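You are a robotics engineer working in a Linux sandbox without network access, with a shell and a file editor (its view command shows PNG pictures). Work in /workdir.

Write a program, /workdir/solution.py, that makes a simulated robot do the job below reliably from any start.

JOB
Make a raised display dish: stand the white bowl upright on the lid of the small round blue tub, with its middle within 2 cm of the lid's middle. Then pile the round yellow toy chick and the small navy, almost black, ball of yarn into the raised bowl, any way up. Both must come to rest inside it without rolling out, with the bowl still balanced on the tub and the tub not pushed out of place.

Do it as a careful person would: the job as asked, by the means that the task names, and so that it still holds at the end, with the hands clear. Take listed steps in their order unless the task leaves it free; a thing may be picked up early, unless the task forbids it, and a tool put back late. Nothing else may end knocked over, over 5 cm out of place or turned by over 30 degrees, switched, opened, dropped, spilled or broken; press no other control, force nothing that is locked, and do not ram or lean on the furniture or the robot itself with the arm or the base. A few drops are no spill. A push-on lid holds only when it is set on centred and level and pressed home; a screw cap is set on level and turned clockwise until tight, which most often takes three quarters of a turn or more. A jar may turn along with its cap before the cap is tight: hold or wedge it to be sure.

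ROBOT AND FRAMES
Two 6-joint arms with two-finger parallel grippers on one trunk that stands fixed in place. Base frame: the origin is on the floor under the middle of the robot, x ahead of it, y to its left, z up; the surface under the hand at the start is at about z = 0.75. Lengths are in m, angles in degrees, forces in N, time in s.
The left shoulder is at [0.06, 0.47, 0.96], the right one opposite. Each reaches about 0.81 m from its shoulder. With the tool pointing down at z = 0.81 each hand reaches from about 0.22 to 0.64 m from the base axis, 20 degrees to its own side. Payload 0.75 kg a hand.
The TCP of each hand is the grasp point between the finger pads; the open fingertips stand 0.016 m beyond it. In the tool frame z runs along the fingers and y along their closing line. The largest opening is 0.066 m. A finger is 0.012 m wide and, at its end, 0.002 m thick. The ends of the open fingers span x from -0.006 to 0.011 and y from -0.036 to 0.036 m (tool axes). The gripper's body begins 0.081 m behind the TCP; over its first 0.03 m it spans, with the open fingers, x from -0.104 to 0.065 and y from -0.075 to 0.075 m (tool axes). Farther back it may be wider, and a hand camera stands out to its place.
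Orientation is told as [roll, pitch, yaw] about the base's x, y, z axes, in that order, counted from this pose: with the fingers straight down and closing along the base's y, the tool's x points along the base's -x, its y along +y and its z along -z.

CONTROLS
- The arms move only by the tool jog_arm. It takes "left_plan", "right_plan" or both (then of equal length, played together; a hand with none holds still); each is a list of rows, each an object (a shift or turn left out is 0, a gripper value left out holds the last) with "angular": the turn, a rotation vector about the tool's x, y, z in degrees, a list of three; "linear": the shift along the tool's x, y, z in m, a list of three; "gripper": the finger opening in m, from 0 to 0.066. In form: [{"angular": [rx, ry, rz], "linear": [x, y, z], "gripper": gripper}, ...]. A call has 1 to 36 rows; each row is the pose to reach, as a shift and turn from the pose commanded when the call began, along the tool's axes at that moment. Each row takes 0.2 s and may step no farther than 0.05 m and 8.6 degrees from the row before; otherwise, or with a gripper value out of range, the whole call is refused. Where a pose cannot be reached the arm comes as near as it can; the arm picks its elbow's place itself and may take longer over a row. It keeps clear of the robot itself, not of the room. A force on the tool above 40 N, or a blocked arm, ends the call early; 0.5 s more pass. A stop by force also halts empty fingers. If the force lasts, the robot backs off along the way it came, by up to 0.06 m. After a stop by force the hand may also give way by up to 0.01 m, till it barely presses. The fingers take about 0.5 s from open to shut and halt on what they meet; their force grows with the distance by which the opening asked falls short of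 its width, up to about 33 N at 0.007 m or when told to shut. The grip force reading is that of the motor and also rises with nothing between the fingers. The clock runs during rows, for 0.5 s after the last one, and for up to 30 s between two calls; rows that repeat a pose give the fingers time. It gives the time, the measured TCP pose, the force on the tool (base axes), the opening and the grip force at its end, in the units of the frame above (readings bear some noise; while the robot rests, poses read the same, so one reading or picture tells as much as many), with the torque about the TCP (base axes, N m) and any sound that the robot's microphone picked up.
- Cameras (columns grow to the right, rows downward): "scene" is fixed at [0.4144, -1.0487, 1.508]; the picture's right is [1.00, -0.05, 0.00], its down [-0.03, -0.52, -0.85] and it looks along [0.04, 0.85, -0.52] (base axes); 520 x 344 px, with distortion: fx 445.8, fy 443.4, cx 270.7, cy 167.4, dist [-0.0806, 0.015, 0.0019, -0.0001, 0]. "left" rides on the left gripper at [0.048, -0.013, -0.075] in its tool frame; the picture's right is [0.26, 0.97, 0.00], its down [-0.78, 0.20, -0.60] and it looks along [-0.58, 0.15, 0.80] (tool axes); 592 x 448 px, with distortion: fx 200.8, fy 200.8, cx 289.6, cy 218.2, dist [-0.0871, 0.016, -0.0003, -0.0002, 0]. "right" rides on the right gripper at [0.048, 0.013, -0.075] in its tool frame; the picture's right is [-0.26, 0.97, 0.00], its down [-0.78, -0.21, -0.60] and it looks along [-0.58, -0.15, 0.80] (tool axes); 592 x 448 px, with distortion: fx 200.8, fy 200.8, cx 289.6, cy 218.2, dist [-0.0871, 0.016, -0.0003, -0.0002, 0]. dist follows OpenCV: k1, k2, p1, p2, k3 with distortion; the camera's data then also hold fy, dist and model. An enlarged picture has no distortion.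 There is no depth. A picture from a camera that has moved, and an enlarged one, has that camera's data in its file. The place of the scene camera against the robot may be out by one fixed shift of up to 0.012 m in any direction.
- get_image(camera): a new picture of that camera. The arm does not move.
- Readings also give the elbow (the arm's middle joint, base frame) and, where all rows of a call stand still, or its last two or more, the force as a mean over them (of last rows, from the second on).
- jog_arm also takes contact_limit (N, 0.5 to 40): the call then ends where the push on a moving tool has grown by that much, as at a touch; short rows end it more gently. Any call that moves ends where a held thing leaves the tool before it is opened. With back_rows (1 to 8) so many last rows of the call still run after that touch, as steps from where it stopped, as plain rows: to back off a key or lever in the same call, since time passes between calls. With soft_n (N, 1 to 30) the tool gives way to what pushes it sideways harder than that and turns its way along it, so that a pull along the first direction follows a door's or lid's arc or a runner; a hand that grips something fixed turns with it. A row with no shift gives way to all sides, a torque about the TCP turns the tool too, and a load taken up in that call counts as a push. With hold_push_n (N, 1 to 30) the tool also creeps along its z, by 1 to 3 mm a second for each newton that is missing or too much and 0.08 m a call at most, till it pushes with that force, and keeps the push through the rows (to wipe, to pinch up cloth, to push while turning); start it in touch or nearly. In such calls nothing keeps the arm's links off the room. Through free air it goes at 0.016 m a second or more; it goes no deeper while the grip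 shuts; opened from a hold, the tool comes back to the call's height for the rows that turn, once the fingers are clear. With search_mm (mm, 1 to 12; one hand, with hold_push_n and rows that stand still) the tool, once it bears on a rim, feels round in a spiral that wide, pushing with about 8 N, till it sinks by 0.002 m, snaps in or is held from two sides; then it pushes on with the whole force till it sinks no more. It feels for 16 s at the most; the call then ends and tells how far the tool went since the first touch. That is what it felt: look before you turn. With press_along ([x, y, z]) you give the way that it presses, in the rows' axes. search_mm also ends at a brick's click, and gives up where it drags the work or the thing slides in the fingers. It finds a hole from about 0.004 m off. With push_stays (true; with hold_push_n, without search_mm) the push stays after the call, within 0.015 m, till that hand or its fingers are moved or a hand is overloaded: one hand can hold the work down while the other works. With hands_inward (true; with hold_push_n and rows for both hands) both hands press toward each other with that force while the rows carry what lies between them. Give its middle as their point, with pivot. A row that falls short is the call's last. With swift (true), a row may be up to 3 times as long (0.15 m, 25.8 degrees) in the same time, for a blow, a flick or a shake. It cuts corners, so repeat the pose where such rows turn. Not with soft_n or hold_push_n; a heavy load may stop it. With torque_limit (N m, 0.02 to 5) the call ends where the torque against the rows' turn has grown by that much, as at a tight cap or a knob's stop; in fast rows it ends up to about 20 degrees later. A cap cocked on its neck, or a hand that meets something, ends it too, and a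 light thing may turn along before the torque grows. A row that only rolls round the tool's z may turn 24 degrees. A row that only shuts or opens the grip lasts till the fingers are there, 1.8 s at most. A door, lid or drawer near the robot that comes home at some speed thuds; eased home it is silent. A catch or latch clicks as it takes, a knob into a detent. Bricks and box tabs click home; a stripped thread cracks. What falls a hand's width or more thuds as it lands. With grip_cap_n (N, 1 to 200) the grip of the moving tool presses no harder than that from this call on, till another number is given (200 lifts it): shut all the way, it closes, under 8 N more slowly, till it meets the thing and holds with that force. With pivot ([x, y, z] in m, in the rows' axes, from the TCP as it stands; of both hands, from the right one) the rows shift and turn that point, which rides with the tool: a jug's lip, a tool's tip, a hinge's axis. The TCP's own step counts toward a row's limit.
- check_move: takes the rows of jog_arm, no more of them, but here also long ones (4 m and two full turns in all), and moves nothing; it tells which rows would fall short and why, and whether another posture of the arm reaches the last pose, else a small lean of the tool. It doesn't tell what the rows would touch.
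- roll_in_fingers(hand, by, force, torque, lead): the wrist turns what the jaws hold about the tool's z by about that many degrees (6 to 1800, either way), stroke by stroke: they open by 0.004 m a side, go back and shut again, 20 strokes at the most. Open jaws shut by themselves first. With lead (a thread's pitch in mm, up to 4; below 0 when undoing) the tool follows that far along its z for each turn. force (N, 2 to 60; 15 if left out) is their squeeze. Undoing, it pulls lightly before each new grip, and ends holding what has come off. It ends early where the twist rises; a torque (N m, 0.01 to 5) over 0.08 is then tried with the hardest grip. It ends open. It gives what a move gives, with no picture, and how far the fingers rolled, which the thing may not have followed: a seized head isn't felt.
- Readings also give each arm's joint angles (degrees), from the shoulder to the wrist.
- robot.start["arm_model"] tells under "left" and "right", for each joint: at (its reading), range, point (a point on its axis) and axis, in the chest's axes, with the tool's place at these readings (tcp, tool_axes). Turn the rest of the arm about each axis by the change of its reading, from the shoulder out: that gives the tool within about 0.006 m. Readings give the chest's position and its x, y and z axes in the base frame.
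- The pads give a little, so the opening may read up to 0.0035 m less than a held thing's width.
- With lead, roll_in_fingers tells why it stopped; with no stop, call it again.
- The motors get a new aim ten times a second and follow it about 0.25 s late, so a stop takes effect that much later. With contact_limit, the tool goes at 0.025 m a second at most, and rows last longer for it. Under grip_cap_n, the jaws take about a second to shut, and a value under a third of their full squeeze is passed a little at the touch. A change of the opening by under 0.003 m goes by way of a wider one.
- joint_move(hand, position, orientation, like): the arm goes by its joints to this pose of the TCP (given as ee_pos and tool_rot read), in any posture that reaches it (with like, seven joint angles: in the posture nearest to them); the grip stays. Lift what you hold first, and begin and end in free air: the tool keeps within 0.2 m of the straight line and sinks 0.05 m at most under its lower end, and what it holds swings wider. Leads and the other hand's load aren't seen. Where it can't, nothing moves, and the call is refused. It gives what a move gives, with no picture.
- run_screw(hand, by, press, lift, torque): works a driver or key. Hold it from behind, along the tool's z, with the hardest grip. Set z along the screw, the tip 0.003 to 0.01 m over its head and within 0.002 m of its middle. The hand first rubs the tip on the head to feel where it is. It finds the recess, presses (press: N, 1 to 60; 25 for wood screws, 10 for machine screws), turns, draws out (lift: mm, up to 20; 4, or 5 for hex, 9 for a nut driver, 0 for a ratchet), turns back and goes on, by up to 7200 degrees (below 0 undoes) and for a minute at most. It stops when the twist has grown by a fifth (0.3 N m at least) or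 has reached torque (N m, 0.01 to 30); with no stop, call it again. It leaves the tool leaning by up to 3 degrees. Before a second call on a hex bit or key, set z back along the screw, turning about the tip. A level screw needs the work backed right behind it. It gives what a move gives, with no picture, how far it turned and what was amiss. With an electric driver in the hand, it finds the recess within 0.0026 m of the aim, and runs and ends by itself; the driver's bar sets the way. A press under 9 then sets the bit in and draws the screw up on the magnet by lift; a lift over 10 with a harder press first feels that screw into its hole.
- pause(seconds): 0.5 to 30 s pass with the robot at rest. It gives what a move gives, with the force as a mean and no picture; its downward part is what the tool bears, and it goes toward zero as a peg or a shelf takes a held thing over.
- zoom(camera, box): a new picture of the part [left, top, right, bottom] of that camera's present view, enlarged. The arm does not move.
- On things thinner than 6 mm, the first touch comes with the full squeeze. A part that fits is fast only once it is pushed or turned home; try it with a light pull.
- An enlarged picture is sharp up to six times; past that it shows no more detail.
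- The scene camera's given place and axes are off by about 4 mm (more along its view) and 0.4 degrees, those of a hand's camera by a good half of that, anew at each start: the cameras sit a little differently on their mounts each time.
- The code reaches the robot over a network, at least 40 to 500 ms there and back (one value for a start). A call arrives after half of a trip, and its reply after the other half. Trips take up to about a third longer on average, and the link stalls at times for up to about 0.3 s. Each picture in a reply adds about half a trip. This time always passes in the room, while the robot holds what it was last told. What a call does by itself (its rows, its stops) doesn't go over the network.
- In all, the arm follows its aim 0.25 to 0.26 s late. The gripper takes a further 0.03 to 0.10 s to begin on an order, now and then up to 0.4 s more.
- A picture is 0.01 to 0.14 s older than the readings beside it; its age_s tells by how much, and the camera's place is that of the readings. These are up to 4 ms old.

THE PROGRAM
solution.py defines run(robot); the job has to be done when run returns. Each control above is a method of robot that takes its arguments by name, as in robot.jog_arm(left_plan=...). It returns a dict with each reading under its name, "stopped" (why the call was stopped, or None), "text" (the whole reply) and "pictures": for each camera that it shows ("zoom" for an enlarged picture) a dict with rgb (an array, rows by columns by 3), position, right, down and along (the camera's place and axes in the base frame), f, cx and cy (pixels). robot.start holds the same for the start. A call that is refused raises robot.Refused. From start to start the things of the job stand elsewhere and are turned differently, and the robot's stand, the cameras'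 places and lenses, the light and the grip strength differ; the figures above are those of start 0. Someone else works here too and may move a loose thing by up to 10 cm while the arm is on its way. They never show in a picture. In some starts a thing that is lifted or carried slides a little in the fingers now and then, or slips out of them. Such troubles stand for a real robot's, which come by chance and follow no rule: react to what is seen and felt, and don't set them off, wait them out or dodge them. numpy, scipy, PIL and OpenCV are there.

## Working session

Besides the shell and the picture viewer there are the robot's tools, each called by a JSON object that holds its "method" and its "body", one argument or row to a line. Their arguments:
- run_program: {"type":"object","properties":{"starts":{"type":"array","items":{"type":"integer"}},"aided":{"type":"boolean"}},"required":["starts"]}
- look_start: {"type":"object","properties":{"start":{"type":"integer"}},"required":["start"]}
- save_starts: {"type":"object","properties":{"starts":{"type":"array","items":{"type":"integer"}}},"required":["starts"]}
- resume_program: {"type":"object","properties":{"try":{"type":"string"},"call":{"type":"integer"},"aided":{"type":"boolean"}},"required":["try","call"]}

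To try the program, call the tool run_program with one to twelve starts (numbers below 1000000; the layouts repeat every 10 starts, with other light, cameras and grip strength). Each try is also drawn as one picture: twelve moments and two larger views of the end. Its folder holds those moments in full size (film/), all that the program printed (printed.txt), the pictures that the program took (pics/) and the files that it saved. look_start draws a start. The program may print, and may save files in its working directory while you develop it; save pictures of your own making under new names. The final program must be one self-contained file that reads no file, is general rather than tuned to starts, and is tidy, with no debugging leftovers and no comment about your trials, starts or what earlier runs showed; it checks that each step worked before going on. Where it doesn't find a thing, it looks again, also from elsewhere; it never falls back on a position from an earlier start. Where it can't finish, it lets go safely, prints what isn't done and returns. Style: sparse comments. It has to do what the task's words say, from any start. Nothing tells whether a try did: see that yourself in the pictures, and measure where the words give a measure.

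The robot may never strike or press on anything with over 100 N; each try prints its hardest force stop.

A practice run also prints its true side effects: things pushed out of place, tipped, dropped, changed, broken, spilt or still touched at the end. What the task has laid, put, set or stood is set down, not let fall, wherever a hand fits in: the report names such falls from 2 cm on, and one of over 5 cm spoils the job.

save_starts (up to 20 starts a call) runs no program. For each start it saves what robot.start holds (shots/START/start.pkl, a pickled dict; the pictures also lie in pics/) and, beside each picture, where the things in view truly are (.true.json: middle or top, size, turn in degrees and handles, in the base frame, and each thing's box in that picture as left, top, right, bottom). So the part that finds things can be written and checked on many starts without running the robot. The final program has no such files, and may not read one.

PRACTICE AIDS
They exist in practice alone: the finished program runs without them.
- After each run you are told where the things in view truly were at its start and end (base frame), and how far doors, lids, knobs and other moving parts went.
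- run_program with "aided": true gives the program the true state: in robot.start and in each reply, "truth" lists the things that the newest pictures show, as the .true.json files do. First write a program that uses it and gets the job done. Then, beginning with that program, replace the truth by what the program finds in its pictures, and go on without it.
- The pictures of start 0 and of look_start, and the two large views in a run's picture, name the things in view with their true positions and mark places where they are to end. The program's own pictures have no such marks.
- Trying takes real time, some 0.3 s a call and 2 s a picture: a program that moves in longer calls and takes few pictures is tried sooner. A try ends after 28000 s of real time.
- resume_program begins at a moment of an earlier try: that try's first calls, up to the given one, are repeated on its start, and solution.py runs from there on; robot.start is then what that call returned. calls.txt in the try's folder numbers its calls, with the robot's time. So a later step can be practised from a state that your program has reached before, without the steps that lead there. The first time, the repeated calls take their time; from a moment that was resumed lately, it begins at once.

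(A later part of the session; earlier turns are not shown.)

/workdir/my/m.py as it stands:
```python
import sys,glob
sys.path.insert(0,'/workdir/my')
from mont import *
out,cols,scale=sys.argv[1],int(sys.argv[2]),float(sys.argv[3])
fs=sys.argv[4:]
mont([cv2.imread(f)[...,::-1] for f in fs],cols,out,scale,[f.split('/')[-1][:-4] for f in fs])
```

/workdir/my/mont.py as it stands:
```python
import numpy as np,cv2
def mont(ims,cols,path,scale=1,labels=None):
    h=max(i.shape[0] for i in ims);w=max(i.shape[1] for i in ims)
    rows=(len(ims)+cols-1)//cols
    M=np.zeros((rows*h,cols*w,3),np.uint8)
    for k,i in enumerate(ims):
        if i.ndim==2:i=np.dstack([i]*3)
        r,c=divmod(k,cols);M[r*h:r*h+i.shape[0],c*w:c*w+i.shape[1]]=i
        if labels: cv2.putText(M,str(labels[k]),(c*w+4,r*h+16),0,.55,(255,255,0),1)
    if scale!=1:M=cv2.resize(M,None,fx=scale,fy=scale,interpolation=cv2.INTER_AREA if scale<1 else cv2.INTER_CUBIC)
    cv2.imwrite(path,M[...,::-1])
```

```bash
cd /workdir; mkdir -p src; cat > src/a_geom.py <<'E'
import cv2
import numpy as np
from scipy.optimize import least_squares
from scipy.spatial.transform import Rotation

UP = np.array([0.0, 0.0, 1.0])
TOOL_DOWN = np.diag([-1.0, 1.0, -1.0])
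TABLE = 0.75
OPEN = 0.066
norm = np.linalg.norm


def unit(v):
    return v / norm(v, axis=-1, keepdims=True)


def turn(rotvec):
    return Rotation.from_rotvec(rotvec, degrees=True).as_matrix()


def rotvec(matrix):
    return Rotation.from_matrix(matrix).as_rotvec(degrees=True)


def heading(degrees):
    return np.array([np.cos(np.radians(degrees)), np.sin(np.radians(degrees)), 0.0])


def azimuth(v):
    return float(np.degrees(np.arctan2(v[1], v[0])))


def at_height(p, z):
    return np.array([p[0], p[1], z])


E
cat > src/b_arm.py <<'E'
class Arm:
    """One arm, driven so that the slack of its soft, sticky joints is made up for."""

    JOINTS = [0, 1, 3, 4, 5, 6]
    STILL = np.array([0.05, 0.06, 0.08, 0.2, 0.15, 0.3])

    def __init__(self, link, side):
        self.link, self.side = link, side
        start = link.robot.start
        model = start["arm_model"][side]
        chest, origin = np.array(start["chest axes"]), np.array(start["chest position"])
        self.home = np.array(model["at"])[self.JOINTS]
        self.limits = np.array(model["range"])[self.JOINTS]
        self.points = np.array(model["point"])[self.JOINTS] @ chest + origin
        self.axes = unit(np.array(model["axis"])[self.JOINTS] @ chest)
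        self.home_tcp = np.array(model["tcp"]) @ chest + origin
        self.home_tool = turn(rotvec((np.array(model["tool_axes"]) @ chest).T))
        self.shoulder = self.points[1]
        self.aim = self.joints()
        # How far each joint's aim has to lead it, turning down (row 0) and up (row 1).
        self.lead = np.array([[-0.15, -1.6, -0.65, -0.5, -0.35, -0.3],
                              [0.15, 0.75, 0.45, 0.5, 0.35, 0.4]])

    def pose(self):
        angles = self.link.state[self.side + "_tool_rot"]
        tool = Rotation.from_euler("xyz", angles, degrees=True).as_matrix() @ TOOL_DOWN
        return np.array(self.link.state[self.side + "_ee_pos"]), tool

    def width(self):
        return self.link.state[self.side + "_width"]

    def joints(self):
        read = np.array(self.link.state[self.side + "_joint angles"])[self.JOINTS]
        fine = self.inverse(*self.pose(), read)
        return read if fine is None or np.abs(fine - read).max() > 0.5 else fine

    def chain(self, q):
        rot, shift, points, axes = np.eye(3), np.zeros(3), [], []
        for step, point, axis in zip(turn(self.axes * (q - self.home)[:, None]), self.points, self.axes):
            points.append(rot @ point + shift)
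            axes.append(rot @ axis)
            shift = shift + rot @ (point - step @ point)
            rot = rot @ step
        return rot @ self.home_tcp + shift, rot @ self.home_tool, np.array(points), np.array(axes)

    def forward(self, q):
        return self.chain(q)[:2]

    def inverse(self, p, tool, seed):
        q = np.array(seed, float)
        for _ in range(40):
            tcp, rot, points, axes = self.chain(q)
            error = np.r_[p - tcp, np.radians(rotvec(tool @ rot.T))]
            if np.abs(error).max() < 1e-5:
                return q
            jac = np.radians(np.vstack([np.cross(axes, tcp - points).T, axes.T]))
            step = np.linalg.solve(jac.T @ jac + 1e-9 * np.eye(6), jac.T @ error)
            q += step * min(1.0, 20.0 / np.abs(step).max())
        return None

    def move(self, p, tool, speed=0.12, grip=None, free=True, rest=2):
        p0, tool0 = self.pose()
        swing = rotvec(tool @ tool0.T)
        count = int(max(norm(p - p0) / (0.2 * speed), norm(swing) / 5.0)) + 1
        q = expected = self.joints()
        aim, way, aims = self.aim, np.full(6, -1), []
        for part in np.arange(1, count + 1) / count:
            q = self.inverse(p0 + part * (p - p0), turn(part * swing) @ tool0, q)
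            moves = np.abs(q - expected) > self.STILL
            way = np.where(moves, q > expected, way)
            lead = self.lead[way, range(6)]
            if not aims:
                aims.append(np.where(moves, expected + lead, aim))
            aim = np.where(moves, q + lead, aim)
            expected = np.where(moves, q, expected)
            aims.append(aim)
        stopped = self.play(aims + [aim] * rest, grip)
        if free and not stopped:
            moved = np.flatnonzero(way >= 0)
            self.lead[way[moved], moved] = (self.aim - self.joints())[moved]
        self.link.trace(self, p, tool, way)
        return stopped

    def play(self, aims, grip=None):
        path = [self.aim]
        for aim in aims:
            (p0, r0), (p1, r1) = self.forward(path[-1]), self.forward(aim)
            parts = int(max(norm(p1 - p0) / 0.045, norm(rotvec(r0.T @ r1)) / 7.0)) + 1
            path += list(np.linspace(path[-1], aim, parts + 1)[1:])
        for first in range(1, len(path), 36):
            p0, r0 = self.forward(self.aim)
            rows = []
            for aim in path[first:first + 36]:
                p, r = self.forward(aim)
                rows.append({"linear": (r0.T @ (p - p0)).tolist(), "angular": rotvec(r0.T @ r).tolist()})
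                if grip is not None:
                    rows[-1]["gripper"] = float(grip)
            reply = self.link.call("jog_arm", **{self.side + "_plan": rows})
            self.aim = aim
            if reply["stopped"]:
                self.aim = self.joints()
                return reply["stopped"]
        return None

    def settle(self, p, tool, speed=0.12, within=0.002):
        for _ in range(3):
            stopped = self.move(p, tool, speed)
            if stopped or norm(self.pose()[0] - p) < within:
                return stopped

    def fingers(self, widths, **options):
        rows = [{"gripper": float(w)} for w in widths]
        r = self.link.call("jog_arm", **{self.side + "_plan": rows}, **options)
        self.link.trace(self, *self.pose(), None)
        return r


E
cat > my/dev.py <<'E'
import pickle
np.set_printoptions(precision=4,suppress=True,linewidth=200)
def project0(c,P):
    d=np.atleast_2d(P)-c['position']
    z=d@c['along'];x=d@c['right']/z;y=d@c['down']/z
    k=c.get('dist')
    if k is not None:
        r=x*x+y*y;g=1+k[0]*r+k[1]*r*r
        x,y=x*g,y*g
    return np.stack([c['f']*x+c['cx'],c.get('fy',c['f'])*y+c['cy']],1)
class Link:
    def __init__(s,robot):
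        s.robot=robot;s.state=robot.start;s.log=[];s.truth={};s.tag='';s.out=open('trace.txt','w');s.note('start',robot.start)
    def say(s,*a): print(*a,file=s.out,flush=True)
    def note(s,name,res):
        if 'left_ee_pos' in res:s.state=res
        for x in res.get('truth') or []:s.truth[x['name']]=x
        s.log.append(dict(name=name,tag=s.tag,res=res,truth=dict(s.truth),state={k:v for k,v in s.state.items() if k!='pictures'}))
        return res
    def call(s,name,**kw): return s.note(name,getattr(s.robot,name)(**kw))
    def trace(s,a,p,tool,way):
        q,Q=a.pose();r=s.state;h=a.side
        s.say(len(s.log)-1,s.tag,h[0],r['clock'],q,'err',((q-p)*1000).round(1),rotvec(Q@tool.T).round(1),'lead',way,(a.aim-a.joints()).round(2),'F',r[h+'_ft_force'],'w',r[h+'_width'],r[h+'_grasp_force'],r['stopped'] or '')
        extra=[l for l in r['text'].split('\n') if not l.startswith(('left','right','chest','clock'))]
        if extra:s.say('    ',extra)
    def img(s,c): return s.call('get_image',camera=c)
    def szoom(s,P,half):
        c=s.robot.start['pictures']['scene'];u=project0(c,P)[0]
        r=half*c['f']/((np.array(P)-c['position'])@c['along'])
        return s.call('zoom',camera='scene',box=[int(v) for v in [max(0,u[0]-r),max(0,u[1]-r),min(520,u[0]+r),min(344,u[1]+r)]])
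    def T(s,n): return np.array([v['centre'] for k,v in s.truth.items() if k.endswith(n)][0])
    def save(s): pickle.dump(s.log,open('log.pkl','wb'))
def rpy(r): return Rotation.from_euler('xyz',r,degrees=True).as_matrix()@TOOL_DOWN
E
cat > my/e2.py <<'E'
def run(robot):
    x=Link(robot);L=Arm(x,'left');R=Arm(x,'right')
    try:
        B=x.T('bowl');T=x.T('tub');C=x.T('chick');Y=x.T('ball')
        hL=L.pose();hR=R.pose()
        R.move(np.array([.33,-.33,1.0]),rpy([0,0,20]))
        M=(T+C+Y)/3
        for d,r in (([.0,.02,.2],[0,0,0]),([.02,.02,.13],[0,0,0]),([-.06,.04,.13],[0,-20,-20]),([-.08,.06,.12],[0,-35,-40]),([0,.04,.14],[0,0,-40]),([0,.08,.14],[0,-20,-90])):
            L.settle(M+d,rpy(r));x.img('left')
        L.move(np.array([.33,.3,1.0]),rpy([0,0,-20]))
        M=(T+B)/2
        for d,r in (([.0,.02,.2],[0,0,0]),([.02,.02,.15],[0,0,0]),([-.06,.0,.15],[0,-20,10]),([-.04,-.1,.14],[30,-10,10]),([-.06,-.15,.10],[30,-10,-30]),([0,-.1,.14],[0,-20,70])):
            R.settle(M+d,rpy(r));x.img('right')
        if B[0]>.52:
            R.move(at_height(B-[.16,0,0],.92),rpy([0,-15,0]))
            R.settle(at_height(B-[.16,0,0],.785),rpy([0,-15,0]));c=x.img('right')['pictures']['right']
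            R.settle(at_height(B-[.22,0,0],.785),rpy([0,-15,0]));c=x.img('right')['pictures']['right']
            u=project0(c,B)[0]
            x.call('zoom',camera='right',box=[int(u[0]-100),int(u[1]-75),int(u[0]+100),int(u[1]+75)])
    finally: x.save()
E
cat src/a_geom.py src/b_arm.py my/dev.py my/e2.py > solution.py
```

```text
(no output)
```

{"method": "run_program", "body": {
  "starts": [0,4,9],
  "aided": true
}}

```text
start 0: the program crashed; ended at 2 s after 1 calls; force stops 0; side effects: none; picture: runs/003_start0/film.png
truly, at the start (base frame, m): white bowl middle [0.53, -0.232, 0.781], turned 18.0 degrees; blue tub lid middle [0.557, 0.015, 0.814], turned -146.0 degrees; yellow toy chick middle [0.579, 0.126, 0.774], turned -124.0 degrees; navy yarn ball middle [0.441, 0.164, 0.772], turned -75.0 degrees; blue tub middle [0.557, 0.015, 0.78], turned -146.0 degrees; purple toy tulip middle [0.69, -0.108, 0.767], turned -86.0 degrees
truly, at the end (base frame, m): white bowl middle [0.53, -0.232, 0.781], turned 18.0 degrees; blue tub lid middle [0.557, 0.015, 0.814], turned -146.0 degrees; yellow toy chick middle [0.579, 0.126, 0.774], turned -124.0 degrees; navy yarn ball middle [0.441, 0.164, 0.772], turned -75.0 degrees; blue tub middle [0.557, 0.015, 0.78], turned -146.0 degrees; purple toy tulip middle [0.69, -0.108, 0.767], turned -86.0 degrees
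Traceback (most recent call last):
  File "solution.py", line 195, in run
    L.settle(M+d,rpy(r));x.img('left')
    ~~~~~~~~^^^^^^^^^^^^
  File "solution.py", line 143, in settle
    stopped = self.move(p, tool, speed)
  File "solution.py", line 105, in move
    moves = np.abs(q - expected) > self.STILL
                   ~~^~~~~~~~~~
TypeError: unsupported operand type(s) for -: 'NoneType' and 'float'

start 4: the program ran to its end; ended at 72 s after 43 calls; force stops 0; side effects: none; picture: runs/003_start4/film.png
truly, at the start (base frame, m): white bowl middle [0.394, -0.25, 0.781], turned -110.0 degrees; blue tub lid middle [0.44, -0.013, 0.814], turned -88.0 degrees; yellow toy chick middle [0.413, 0.316, 0.774], turned 16.0 degrees; navy yarn ball middle [0.306, 0.229, 0.772], turned 123.0 degrees; blue tub middle [0.44, -0.013, 0.78], turned -88.0 degrees; purple toy tulip middle [0.541, 0.001, 0.767], turned -86.0 degrees
truly, at the end (base frame, m): white bowl middle [0.357, -0.19, 0.781], turned -109.0 degrees; blue tub lid middle [0.44, -0.013, 0.814], turned -88.0 degrees; yellow toy chick middle [0.413, 0.316, 0.774], turned 16.0 degrees; navy yarn ball middle [0.306, 0.229, 0.772], turned 123.0 degrees; blue tub middle [0.44, -0.013, 0.78], turned -88.0 degrees; purple toy tulip middle [0.541, 0.001, 0.767], turned -86.0 degrees; trolley wheel middle [0.552, 0.483, 0.765], turned to 0.0 degrees (shut 0.0, open 360.0); slate grey hand towel middle [0.616, -0.573, 0.816], its own corners [[0.77, -0.529, 0.837], [0.418, -0.546, 0.735], [0.459, -0.687, 0.819], [0.789, -0.715, 0.753]], 26% lying open; dark brown hand towel middle [0.738, -0.501, 0.763], its own corners [[0.821, -0.634, 0.753], [0.536, -0.534, 0.754], [0.586, -0.583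, 0.754], [0.8, -0.659, 0.759]], 27% lying open
truly, parts that move: trolley castor turns from 0 (shut) to 360 (open) degrees: 0 at the start, 0 to 0 on the way, 0 at the end; trolley wheel turns from 0 (shut) to 360 (open) degrees: 0 at the start, 0 to 0 on the way, 0 at the end

start 9: the program crashed; ended at 2 s after 1 calls; force stops 0; side effects: none; picture: runs/003_start9/film.png
truly, at the start (base frame, m): white bowl middle [0.538, -0.232, 0.781], turned -14.0 degrees; blue tub lid middle [0.566, -0.049, 0.814], turned 151.0 degrees; yellow toy chick middle [0.443, 0.114, 0.774], turned -142.0 degrees; navy yarn ball middle [0.384, 0.055, 0.772], turned -135.0 degrees; blue tub middle [0.566, -0.049, 0.78], turned 151.0 degrees; top white drawer unit drawer middle [0.519, -0.17, 0.639], slid to 0.0 (shut 0.0, open 0.475)
truly, at the end (base frame, m): white bowl middle [0.538, -0.232, 0.781], turned -14.0 degrees; blue tub lid middle [0.566, -0.049, 0.814], turned 151.0 degrees; yellow toy chick middle [0.443, 0.114, 0.774], turned -142.0 degrees; navy yarn ball middle [0.384, 0.055, 0.772], turned -135.0 degrees; blue tub middle [0.566, -0.049, 0.78], turned 151.0 degrees; top white drawer unit drawer middle [0.519, -0.17, 0.639], slid to 0.0 (shut 0.0, open 0.475)
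truly, parts that move: top white drawer unit drawer slides from 0 (shut) to 475 (open) mm: 0 at the start, 0 to 0 on the way, 0 at the end
Traceback (most recent call last):
  File "solution.py", line 195, in run
    L.settle(M+d,rpy(r));x.img('left')
    ~~~~~~~~^^^^^^^^^^^^
  File "solution.py", line 143, in settle
    stopped = self.move(p, tool, speed)
  File "solution.py", line 105, in move
    moves = np.abs(q - expected) > self.STILL
                   ~~^~~~~~~~~~
TypeError: unsupported operand type(s) for -: 'NoneType' and 'float'
```

```bash
cd /workdir; cut -c1-175 runs/003_start4/trace.txt; python3 -c "
import pickle
L=pickle.load(open('runs/003_start4/log.pkl','rb'))
o=None
for i,e in enumerate(L):
    c=e['truth']['white bowl']['centre']
    if c!=o:print(i,e['name'],c,e['state']['right_ee_pos'],e['state']['left_ee_pos'],'truth' in e['res'],len(e['res'].get('truth',[])))
    o=c
print([len(e['res'].get('truth',[])) for e in L])
"; python3 my/m.py my/a.png 4 0.6 runs/003_start4/pics/0{0[1-9],[1-9]?}*.png
```

```text
1  r 2.3 [ 0.3289 -0.3289  1.0033] err [-1.1  1.1  3.3] [ 0.3 -0.8 -0.1] lead [ 0  0  1 -1  0  0] [-0.5  -0.86  0.33  0.02 -0.17 -0.78] F [13.0, 7.4, 4.8] w 0.066 0.1 
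2  l 4.4 [0.3866 0.1982 0.9809] err [0.3 0.9 5.6] [-0.4 -0.   0.1] lead [ 0  0  1 -1  0  0] [ 0.11 -1.16  0.89 -0.29 -0.98 -0.08] F [14.9, -13.8, 2.9] w 0.0662 0.0 
3  l 6.0 [0.3874 0.1985 0.974 ] err [ 1.1  1.2 -1.3] [-0.2 -0.2 -0.2] lead [ 1  1  1  0  0 -1] [ 0.38  0.87  0.46 -0.53 -0.39  0.13] F [3.2, -1.7, 7.1] w 0.0662 0.1 
4  l 7.5 [0.3862 0.1972 0.9746] err [-0.1 -0.1 -0.7] [ 0.3 -0.  -0.2] lead [ 1  1  0 -1  1  1] [ 0.24  0.72 -0.57 -0.26  0.23  0.42] F [-13.3, 11.9, -6.2] w 0.0662 0.0 
6  l 10.1 [0.4051 0.196  0.9042] err [-1.2 -1.3 -1.1] [-0.4  0.4 -0.1] lead [0 1 1 1 0 0] [ 0.13  0.62  0.38 -0.11 -0.28  0.27] F [3.2, -3.6, 7.1] w 0.0662 0.1 
7  l 11.6 [0.4069 0.1982 0.9033] err [ 0.6  0.9 -2. ] [ 0.  -0.1  0. ] lead [-1  0 -1  0 -1  1] [ 0.21 -1.24  0.17 -0.46  0.06  0.5 ] F [15.3, -12.1, -0.6] w 0.0662 0.0 
8  l 13.2 [0.4073 0.1978 0.9058] err [1.  0.5 0.5] [ 0.1 -0.1  0.1] lead [ 1  0  0 -1  1 -1] [ 0.3  -1.28 -0.41 -0.38  0.13  0.32] F [-3.7, 2.7, -9.3] w 0.0662 0.2 
10  l 16.1 [0.3278 0.2174 0.9087] err [1.5 0.1 3.4] [-0.4 -0.5 -0.2] lead [1 0 1 0 0 1] [ 0.48 -0.78  0.37 -0.39 -0.1   0.78] F [11.4, -10.4, -2.2] w 0.0662 0.0 
11  l 17.7 [0.3253 0.2168 0.9066] err [-1.  -0.5  1.3] [-0.1 -0.3 -0.1] lead [ 1  1 -1 -1  1 -1] [ 0.2   0.92  0.21 -0.13  0.19  0.1 ] F [2.5, -0.9, 5.8] w 0.0662 0.1 
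13  l 20.4 [0.3057 0.2361 0.8971] err [-0.6 -1.2  1.8] [-0.4  0.1  0. ] lead [0 0 1 1 0 0] [ 0.07 -0.5   0.44 -1.55 -0.16  1.4 ] F [9.2, -11.1, -3.0] w 0.0662 0.1 
14  l 22.0 [0.3063 0.2373 0.895 ] err [-0.  -0.  -0.3] [-0.2  0.2  0.5] lead [ 0  1 -1  0 -1  1] [-0.03  0.86  0.35  0.44 -0.07 -0.69] F [1.6, -2.0, 7.4] w 0.0662 0.0 
16  l 25.4 [0.3869 0.2201 0.9136] err [ 0.6  2.8 -1.7] [ 0.8 -0.6  0.9] lead [0 1 0 1 1 0] [-0.17  0.9  -0.84 -0.31  0.49 -0.07] F [-13.6, 9.3, -3.3] w 0.0662 0.0 
17  l 26.9 [0.3876 0.2167 0.9163] err [ 1.3 -0.6  1. ] [ 0.3  0.  -0. ] lead [ 0 -1  0  1  1  0] [-0.23  0.58 -0.21 -0.08 -0.04 -0.22] F [-14.3, 10.9, -3.4] w 0.0662 0.1 
19  l 30.9 [0.3863 0.2583 0.9121] err [-0.   1.  -3.2] [0.1 0.4 0.2] lead [0 0 1 1 1 0] [-0.07 -0.91  0.31 -0.2   0.09 -0.12] F [14.2, -7.3, -3.1] w 0.0662 0.1 
20  l 32.4 [0.385  0.2579 0.913 ] err [-1.3  0.6 -2.3] [ 0.   0.4 -0.4] lead [ 1  0  0 -1 -1 -1] [ 0.31 -1.15 -0.38 -0.33 -0.18  0.44] F [-1.4, 2.0, -9.6] w 0.0662 0.1 
21  l 34.0 [0.3852 0.2551 0.9154] err [-1.1 -2.2  0.1] [-0.5  0.1 -0.7] lead [ 1  0  0  0 -1  1] [ 0.22 -1.26 -0.36 -0.26 -0.18  0.32] F [-1.0, 2.2, -9.5] w 0.0662 0.0 
23  l 38.7 [0.3282 0.2998 1.0012] err [-1.8 -0.2  1.2] [-0.5 -0.1 -0.3] lead [1 0 0 0 1 1] [ 0.23 -0.7  -0.73 -0.59  0.28  0.7 ] F [0.4, 1.2, -9.8] w 0.0662 0.0 
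24  r 42.1 [ 0.4174 -0.1113  0.9782] err [ 0.4  0.2 -2.3] [-0.6  0.2 -0.3] lead [ 1  1  0 -1  1  1] [ 0.06  0.14 -0.05  0.16 -0.2   0.  ] F [-13.3, -12.3, -4.0] w 0.066 0.1 
25  r 43.6 [ 0.4185 -0.1116  0.9783] err [ 1.5 -0.1 -2.2] [-0.   0.6  0.3] lead [0 0 1 1 0 0] [-0.21 -1.5   0.98  0.08 -0.62 -0.18] F [9.4, 10.7, 2.9] w 0.066 0.0 
26  r 45.2 [ 0.4179 -0.1131  0.9743] err [ 0.9 -1.6 -6.2] [-0.7 -0.2  0.3] lead [1 0 1 0 0 1] [ 0.   -1.72  0.17  0.14  0.06  0.23] F [19.2, 17.9, 3.8] w 0.066 0.1 
28  r 47.4 [ 0.4386 -0.1123  0.934 ] err [ 1.6 -0.8  3.5] [-0.1 -0.3 -0.1] lead [0 1 1 1 0 0] [-0.13  0.22  0.69  0.36 -0.4  -0.23] F [3.6, 3.0, 6.1] w 0.066 0.1 
29  r 48.9 [ 0.4367 -0.1117  0.9291] err [-0.3 -0.2 -1.4] [ 0.  -0.1  0.2] lead [ 1  1  1  1  0 -1] [-0.03  0.32  0.25  0.43  0.02 -0.02] F [3.0, 2.0, 5.1] w 0.066 0.1 
31  r 51.7 [ 0.3575 -0.1331  0.933 ] err [ 0.5 -1.6  2.5] [ 0.2 -0.2 -0.2] lead [1 0 1 0 0 1] [ 0.13 -1.25  0.04  0.17  0.01  0.14] F [10.1, 12.9, -0.8] w 0.066 0.0 
32  r 53.2 [ 0.3553 -0.1311  0.9314] err [-1.7  0.4  0.9] [ 0.2 -0.1 -0.4] lead [ 1  1  0 -1 -1 -1] [-0.13  0.54 -0.21  0.27 -0.03 -0.55] F [-5.8, -9.2, -0.1] w 0.066 0.0 
34  r 56.4 [ 0.3797 -0.2303  0.9231] err [2.7 1.2 2.6] [ 0.5 -0.6 -0.1] lead [0 1 1 1 1 0] [-0.04  0.63  0.28 -0.1   0.1   0.25] F [1.5, 2.1, 5.4] w 0.066 0.1 
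35  r 57.9 [ 0.3769 -0.2317  0.9208] err [-0.1 -0.2  0.3] [ 0.5  0.1 -0.1] lead [1 1 1 0 1 1] [ 0.13  0.68  0.08 -0.59  0.07  0.77] F [1.4, 2.2, 4.3] w 0.066 0.0 
37  r 61.3 [ 0.359  -0.2817  0.8851] err [ 2.  -0.2  4.6] [ 0.3 -0.4 -0.1] lead [1 0 1 0 0 1] [ 0.4  -0.66  0.36 -0.49 -0.38  0.72] F [12.8, 4.6, -3.4] w 0.066 0.0 
38  r 62.8 [ 0.3564 -0.2808  0.8814] err [-0.6  0.7  0.9] [ 0.3 -0.2 -0.2] lead [ 1  1  1 -1  0 -1] [ 0.24  0.94  0.11 -1.19 -0.04  0.95] F [2.5, -0.2, 7.0] w 0.066 0.1 
40  r 68.6 [ 0.4158 -0.2342  0.915 ] err [-1.2 -2.7 -5.5] [-0.5  0.6  0. ] lead [1 1 0 0 1 0] [ 0.43  0.49 -0.58 -0.31  0.09  0.4 ] F [-11.8, -6.4, 0.0] w 0.066 0.1 
41  r 70.2 [ 0.4165 -0.2326  0.9169] err [-0.5 -1.1 -3.6] [-0.5  0.3  0.3] lead [ 1  0  0 -1 -1 -1] [ 0.41 -1.08 -0.62 -0.14 -0.02  0.39] F [5.0, 0.5, -6.5] w 0.066 0.1 
42  r 71.7 [ 0.417  -0.231   0.9197] err [-0.   0.5 -0.8] [-0.2  0.1  0.2] lead [-1  0 -1  1 -1 -1] [ 0.32 -1.27 -0.42  0.07 -0.03  0.23] F [-0.5, -0.2, -10.1] w 0.066 0.2 
0 start [0.394, -0.25, 0.781] [0.3514, -0.2273, 1.0264] [0.3302, 0.1276, 1.0108] True 6
38 jog_arm [0.363, -0.199, 0.781] [0.3564, -0.2808, 0.8814] [0.3295, 0.2992, 1.0069] True 9
39 get_image [0.357, -0.19, 0.781] [0.3564, -0.2808, 0.8814] [0.3295, 0.2992, 1.0069] True 7
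[6, 7, 7, 7, 7, 7, 7, 7, 7, 7, 7, 7, 9, 9, 9, 9, 9, 9, 9, 9, 9, 9, 7, 7, 6, 6, 6, 6, 6, 6, 6, 6, 6, 6, 7, 7, 9, 9, 9, 7, 8, 8, 8, 9]
```

View /workdir/my/a.png

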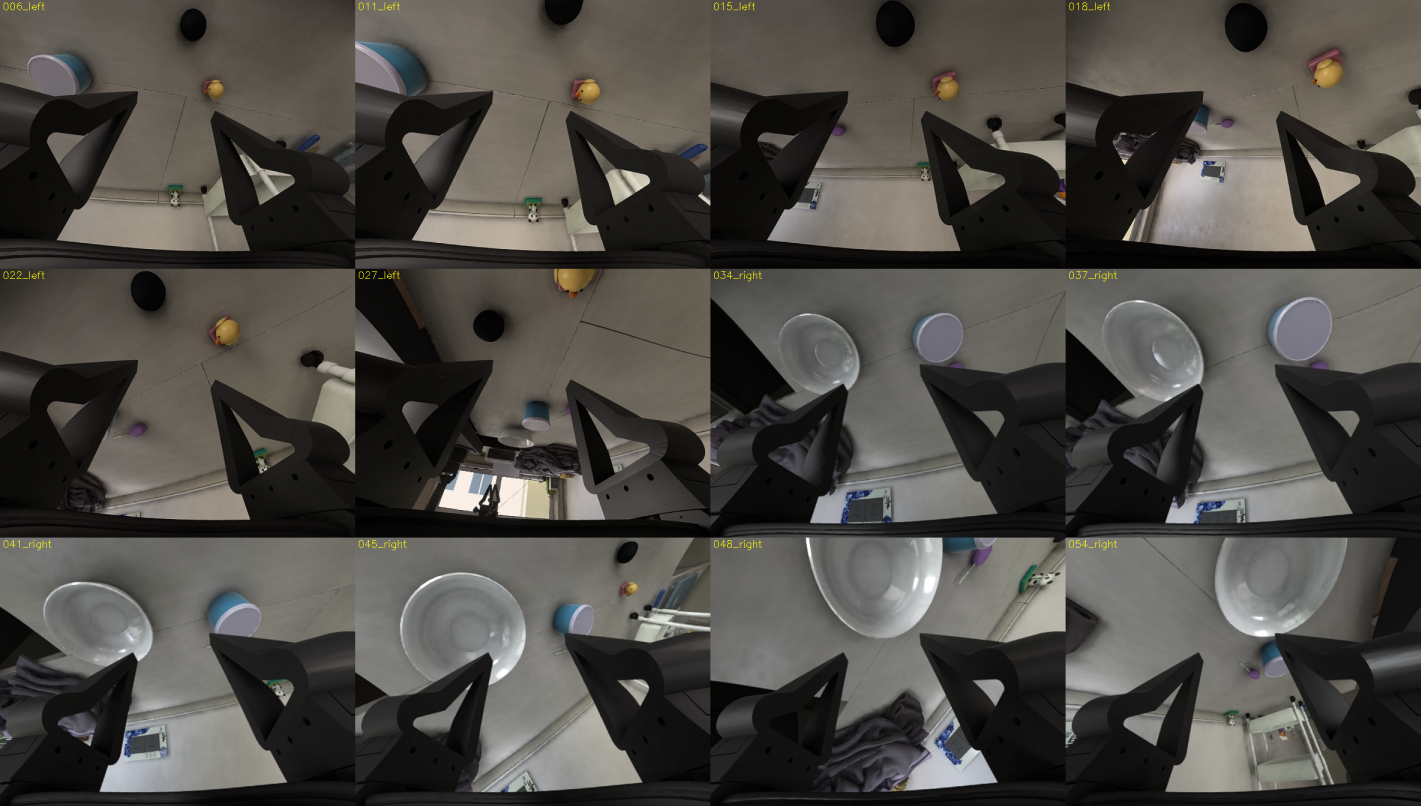

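```bash
cd /workdir; sed -i 's/def call(s,name,\*\*kw): return s.note(name,getattr(s.robot,name)(\*\*kw))/def call(s,name,**kw):\n        r=s.note(name,getattr(s.robot,name)(**kw));s.log[-1]["kw"]=kw;return r/' my/dev.py
cat > my/e3.py <<'E'
def run(robot):
    x=Link(robot);L=Arm(x,'left');R=Arm(x,'right')
    try:
        B=x.T('bowl');T=x.T('tub');C=x.T('chick');Y=x.T('ball')
        R.move(np.array([.30,-.33,1.0]),rpy([0,0,20]))
        cam=robot.start['pictures']['scene']['position']
        P=np.array([.47,.12,.87])
        v=unit(P+[0,.03,.05]-cam);z=unit(-UP+v*v[2]);y=np.cross(z,v)
        for a in (0,90,-90):
            Rt=np.c_[v,y,z]@turn([0,0,a])
            if a==-90:L.move(P,np.c_[v,y,z])
            L.settle(P,Rt);x.szoom(P-z*.06,.09);x.img('left')
            if a==0:
                L.fingers([.0]);x.szoom(P-z*.06,.09);x.img('left');L.fingers([.066])
        L.move(np.array([.33,.3,1.0]),rpy([0,0,-20]))
        R.move(at_height(B-[.22,0,0],.92),rpy([0,-15,0]))
        R.settle(at_height(B-[.22,0,0],.78),rpy([0,-15,0]));c=x.img('right')['pictures']['right']
        R.settle(at_height(B-[.2,0,0],.78),rpy([0,-40,15]));c=x.img('right')['pictures']['right']
        u=project0(c,B)[0]
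        x.call('zoom',camera='right',box=[int(u[0]-80),int(u[1]-60),int(u[0]+80),int(u[1]+60)])
    finally: x.save()
E
cat src/a_geom.py src/b_arm.py my/dev.py my/e3.py > solution.py
```

```text
(no output)
```

{"method": "run_program", "body": {
  "starts": [12],
  "aided": true
}}

```text
start 12: the program ran to its end; ended at 42 s after 24 calls; force stops 0; side effects: none; picture: runs/004_start12/film.png
truly, at the start (base frame, m): white bowl middle [0.55, -0.274, 0.781], turned -178.0 degrees; blue tub lid middle [0.583, 0.005, 0.814], turned -21.0 degrees; yellow toy chick middle [0.64, 0.189, 0.774], turned 16.0 degrees; navy yarn ball middle [0.456, 0.065, 0.772], turned -127.0 degrees; blue tub middle [0.583, 0.005, 0.78], turned -21.0 degrees
truly, at the end (base frame, m): white bowl middle [0.55, -0.274, 0.781], turned -178.0 degrees; blue tub lid middle [0.583, 0.005, 0.814], turned -21.0 degrees; yellow toy chick middle [0.64, 0.189, 0.774], turned 16.0 degrees; navy yarn ball middle [0.456, 0.065, 0.772], turned -127.0 degrees; blue tub middle [0.583, 0.005, 0.78], turned -21.0 degrees; trolley castor middle [0.657, 0.383, 0.778], turned to 0.0 degrees (shut 0.0, open 360.0); trolley wheel middle [0.652, 0.383, 0.765], turned to 0.0 degrees (shut 0.0, open 360.0)
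truly, parts that move: trolley castor turns from 0 (shut) to 360 (open) degrees: 0 at the start, 0 to 0 on the way, 0 at the end; trolley wheel turns from 0 (shut) to 360 (open) degrees: 0 at the start, 0 to 0 on the way, 0 at the end; top white drawer unit drawer slides from 0 (shut) to 475 (open) mm: 0 at the start, 0 to 0 on the way, 0 at the end
```

```bash
cd /workdir; cat > my/a2.py <<'E'
import sys;sys.path.insert(0,'my')
from mont import *
exec(open('src/a_geom.py').read()+open('src/b_arm.py').read()+open('my/dev.py').read())
L=pickle.load(open('runs/004_start12/log.pkl','rb'))
ims=[]
Z=[e for e in L if e['name']=='zoom']
for k,e in enumerate(Z[:4]):
    c=e['res']['pictures']['zoom'];s=e['state'];p=np.array(s['left_ee_pos']);R=rpy(s['left_tool_rot'])
    ax=1 if k<2 else 0
    a,b=np.meshgrid(np.arange(-110,110,1/3)/1000,np.arange(-150,30,1/3)/1000)
    P=p+a.reshape(-1,1)*R[:,ax]+b.reshape(-1,1)*R[:,2]
    u=project0(c,P).reshape(*a.shape,2).astype('f4')
    im=cv2.remap(c['rgb'],u,None,cv2.INTER_LINEAR)
    im=(255*(im/160.).clip(0,1)**.6).astype('u1')
    for v in range(-100,101,20):
        x=(v+110)*3;im[::3,x]=(255,255,0);cv2.putText(im,str(v),(x-10,535),0,.4,(255,0,0))
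    for v in range(-140,21,20):
        y=(v+150)*3;im[y,::3]=(255,255,0);cv2.putText(im,str(v),(0,y),0,.4,(255,0,0))
    ims.append(im)
ims.append(Z[4]['res']['pictures']['zoom']['rgb'])
ims.append([e for e in L if e['name']=='get_image'][-1]['res']['pictures']['right']['rgb'])
mont(ims,3,'my/a.png',.85)
E
python3 my/a2.py
```

```text
(no output)
```

View /workdir/my/a.png

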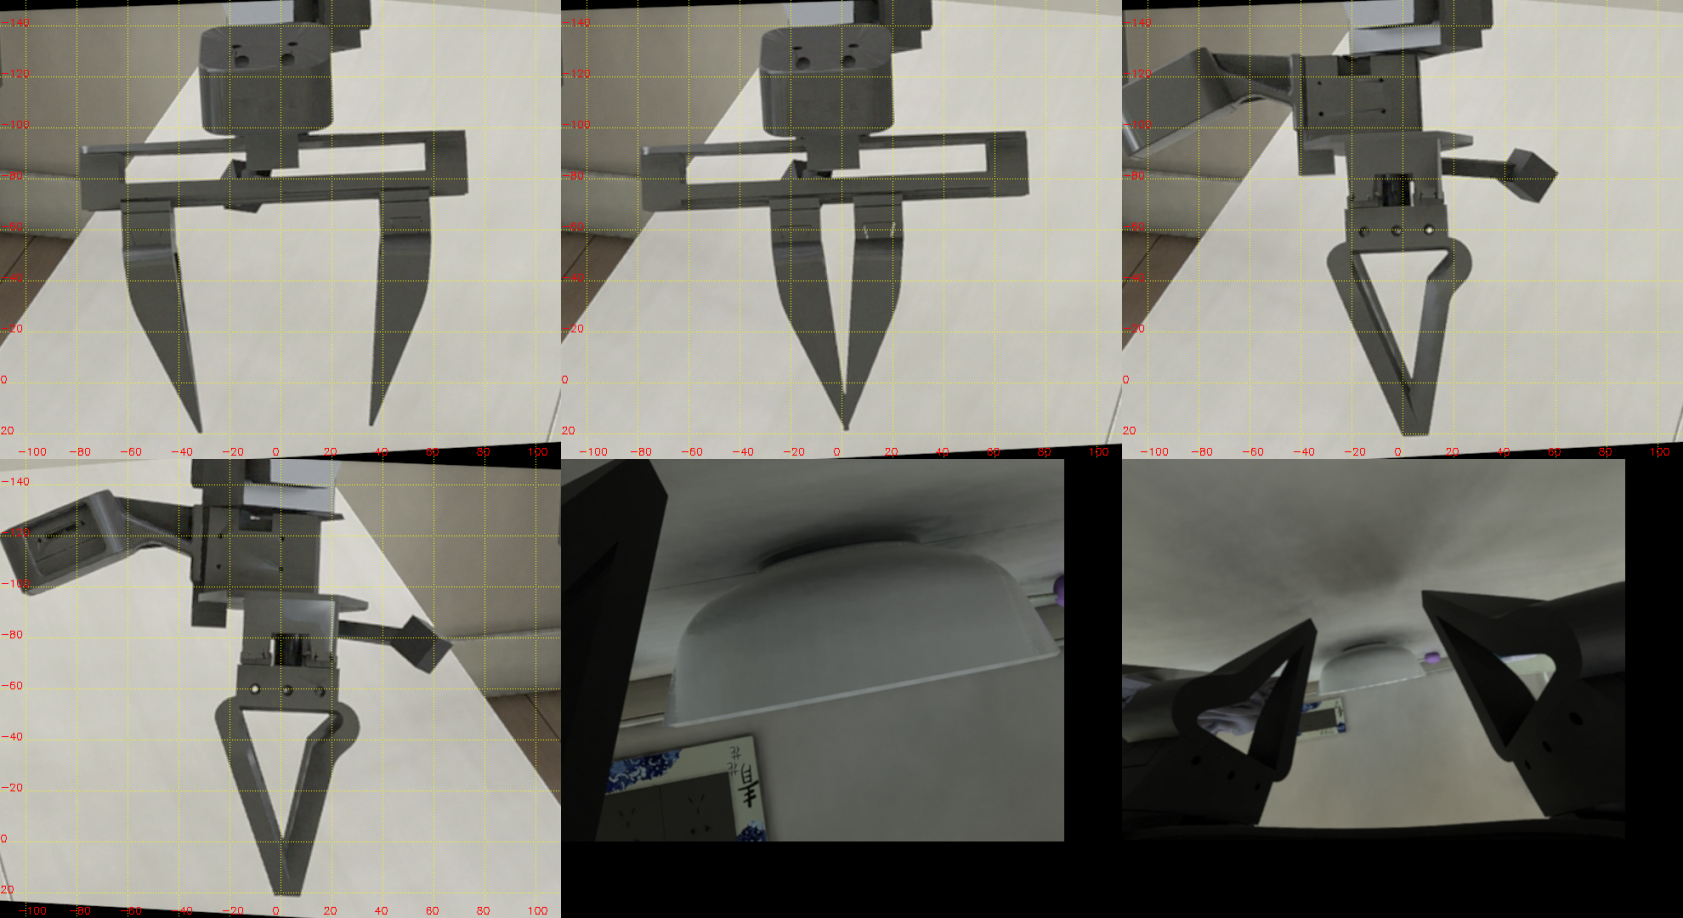

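```bash
cd /workdir; cat > my/a3.py <<'E'
import sys;sys.path.insert(0,'my')
from mont import *
exec(open('src/a_geom.py').read()+open('src/b_arm.py').read()+open('my/dev.py').read())
L=pickle.load(open('runs/004_start12/log.pkl','rb'))
e=[e for e in L if e['name']=='zoom'][-1];c=e['res']['pictures']['zoom']
B=np.array([.55,-.274,.75]);v=unit(at_height(B-c['position'],0));s=np.cross(v,UP)
print(c['position'],norm((B-c['position'])[:2]))
a,b=np.meshgrid(np.arange(-120,120,.2)/1000,np.arange(100,-20,-.2)/1000)
u=project0(c,B+a.reshape(-1,1)*s+b.reshape(-1,1)*UP).reshape(*a.shape,2).astype('f4')
im=cv2.remap(c['rgb'],u,None,cv2.INTER_LINEAR);im=(255*((im-40.)/100.).clip(0,1)).astype('u1')
for v in range(-100,101,20):
    x=(v+120)*5;im[::4,x]=(255,255,0);cv2.putText(im,str(v),(x-10,595),0,.4,(255,0,0))
for v in range(-10,91,10):
    y=(100-v)*5;im[y,::4]=(255,255,0);cv2.putText(im,str(v),(0,y),0,.4,(255,0,0))
mont([im],1,'my/a.png')
class Rb:pass
for run in('runs/004_start12',):
  L=pickle.load(open(run+'/log.pkl','rb'))
  rb=Rb();rb.start=L[0]['res'];x=Link(rb)
  for h in('left','right'):
    x.state=L[0]['state'];A=Arm(x,h);c1=A.pose();c2=A.pose()
    for i,e in enumerate(L):
        if h+'_plan' in e.get('kw',{}):
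            row=e['kw'][h+'_plan'][-1];d=np.array(row.get('linear',[0,0,0]));w=np.array(row.get('angular',[0,0,0]))
            x.state=L[i-1]['state'];pm,Rm=A.pose()
            c1=(c1[0]+c1[1]@d,c1[1]@turn(w));c2=(c2[0]+Rm@d,turn(Rm@w)@c2[1])
            x.state=e['state'];q=A.joints();tcp,_,P,W=A.chain(q)
            tau=np.cross(W,tcp-P)@x.state[h+'_ft_force']+W@x.state[h+'_moment']
            print(h[0],(A.inverse(*c1,q)-q).round(2),(A.inverse(*c2,q)-q).round(2),(-tau).round(2))
E
python3 my/a3.py
```

```text
[ 0.265  -0.2828  0.8061] 0.28513582728236736
l [-0.02  0.88 -0.6  -0.67 -0.36  0.54] [-0.02  0.88 -0.6  -0.67 -0.36  0.54] [-1.13 -0.22 -3.63  0.3  -2.72  0.04]
l [ 0.26  0.8  -0.49 -1.07 -0.29  1.01] [ 0.26  0.8  -0.49 -1.07 -0.3   1.01] [-0.94  0.01 -3.84  0.18 -2.84 -0.06]
l [ 0.16  0.8  -0.37 -0.41 -0.27  0.41] [ 0.16  0.8  -0.36 -0.41 -0.28  0.41] [-0.68 -0.76 -4.51  0.45 -2.8   0.03]
l [ 0.18  0.73 -0.27 -0.61 -0.55  0.75] [ 0.18  0.73 -0.26 -0.61 -0.56  0.74] [-0.42 -1.64 -3.3   0.27 -1.39 -0.04]
l [ 0.08 -1.49  0.2  -0.49 -0.16  0.34] [-0.11 -1.72  0.87  0.62 -0.95 -0.74] [ 0.68 -2.29  1.58 -0.03  2.06 -0.02]
l [-0.08  0.58 -0.04 -0.37 -0.23  0.53] [ 0.53  0.86 -1.13 -3.36  1.02  3.35] [-1.24  0.76 -1.52  0.   -1.44  0.11]
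l [-0.01 -1.55  0.2  -0.36 -0.38  0.12] [-0.77 -0.63 -1.39  1.4   2.59 -1.59] [ 0.35 -1.7   1.89 -0.15  1.89  0.  ]
l [ 0.48 -0.58  0.04 -0.53  0.48  0.41] [-0.65  1.51 -3.37  0.99  4.4  -1.68] [ 0.63 -0.01  4.47  0.28  3.43 -0.01]
r [-0.1  -0.68  0.08 -0.11  0.03 -0.22] [-0.1  -0.68  0.08 -0.11  0.03 -0.22] [-0.1   0.01  3.95  0.02  2.18  0.01]
r [ 0.05  0.72  0.23 -0.01 -0.08 -0.09] [ 0.15  0.79  0.16 -0.1   0.1   0.07] [ 0.47  1.94  1.93  0.29 -0.03 -0.07]
r [-0.12  0.81  0.14  0.13  0.06 -0.19] [-0.01  1.1  -0.4   0.39  0.48 -0.37] [0.13 1.25 0.65 0.15 0.03 0.06]
r [-0.24  0.77  0.58 -1.4   0.3   1.  ] [ 0.17  0.95  0.06  0.44  0.32 -0.28] [ 0.25  2.64  2.84  0.21 -1.01 -0.06]
r [-0.25  0.73  0.6  -0.76  0.27  0.46] [ 0.16  0.9   0.07  1.08  0.28 -0.81] [-0.44  2.32  2.47  0.25 -0.94 -0.08]
```

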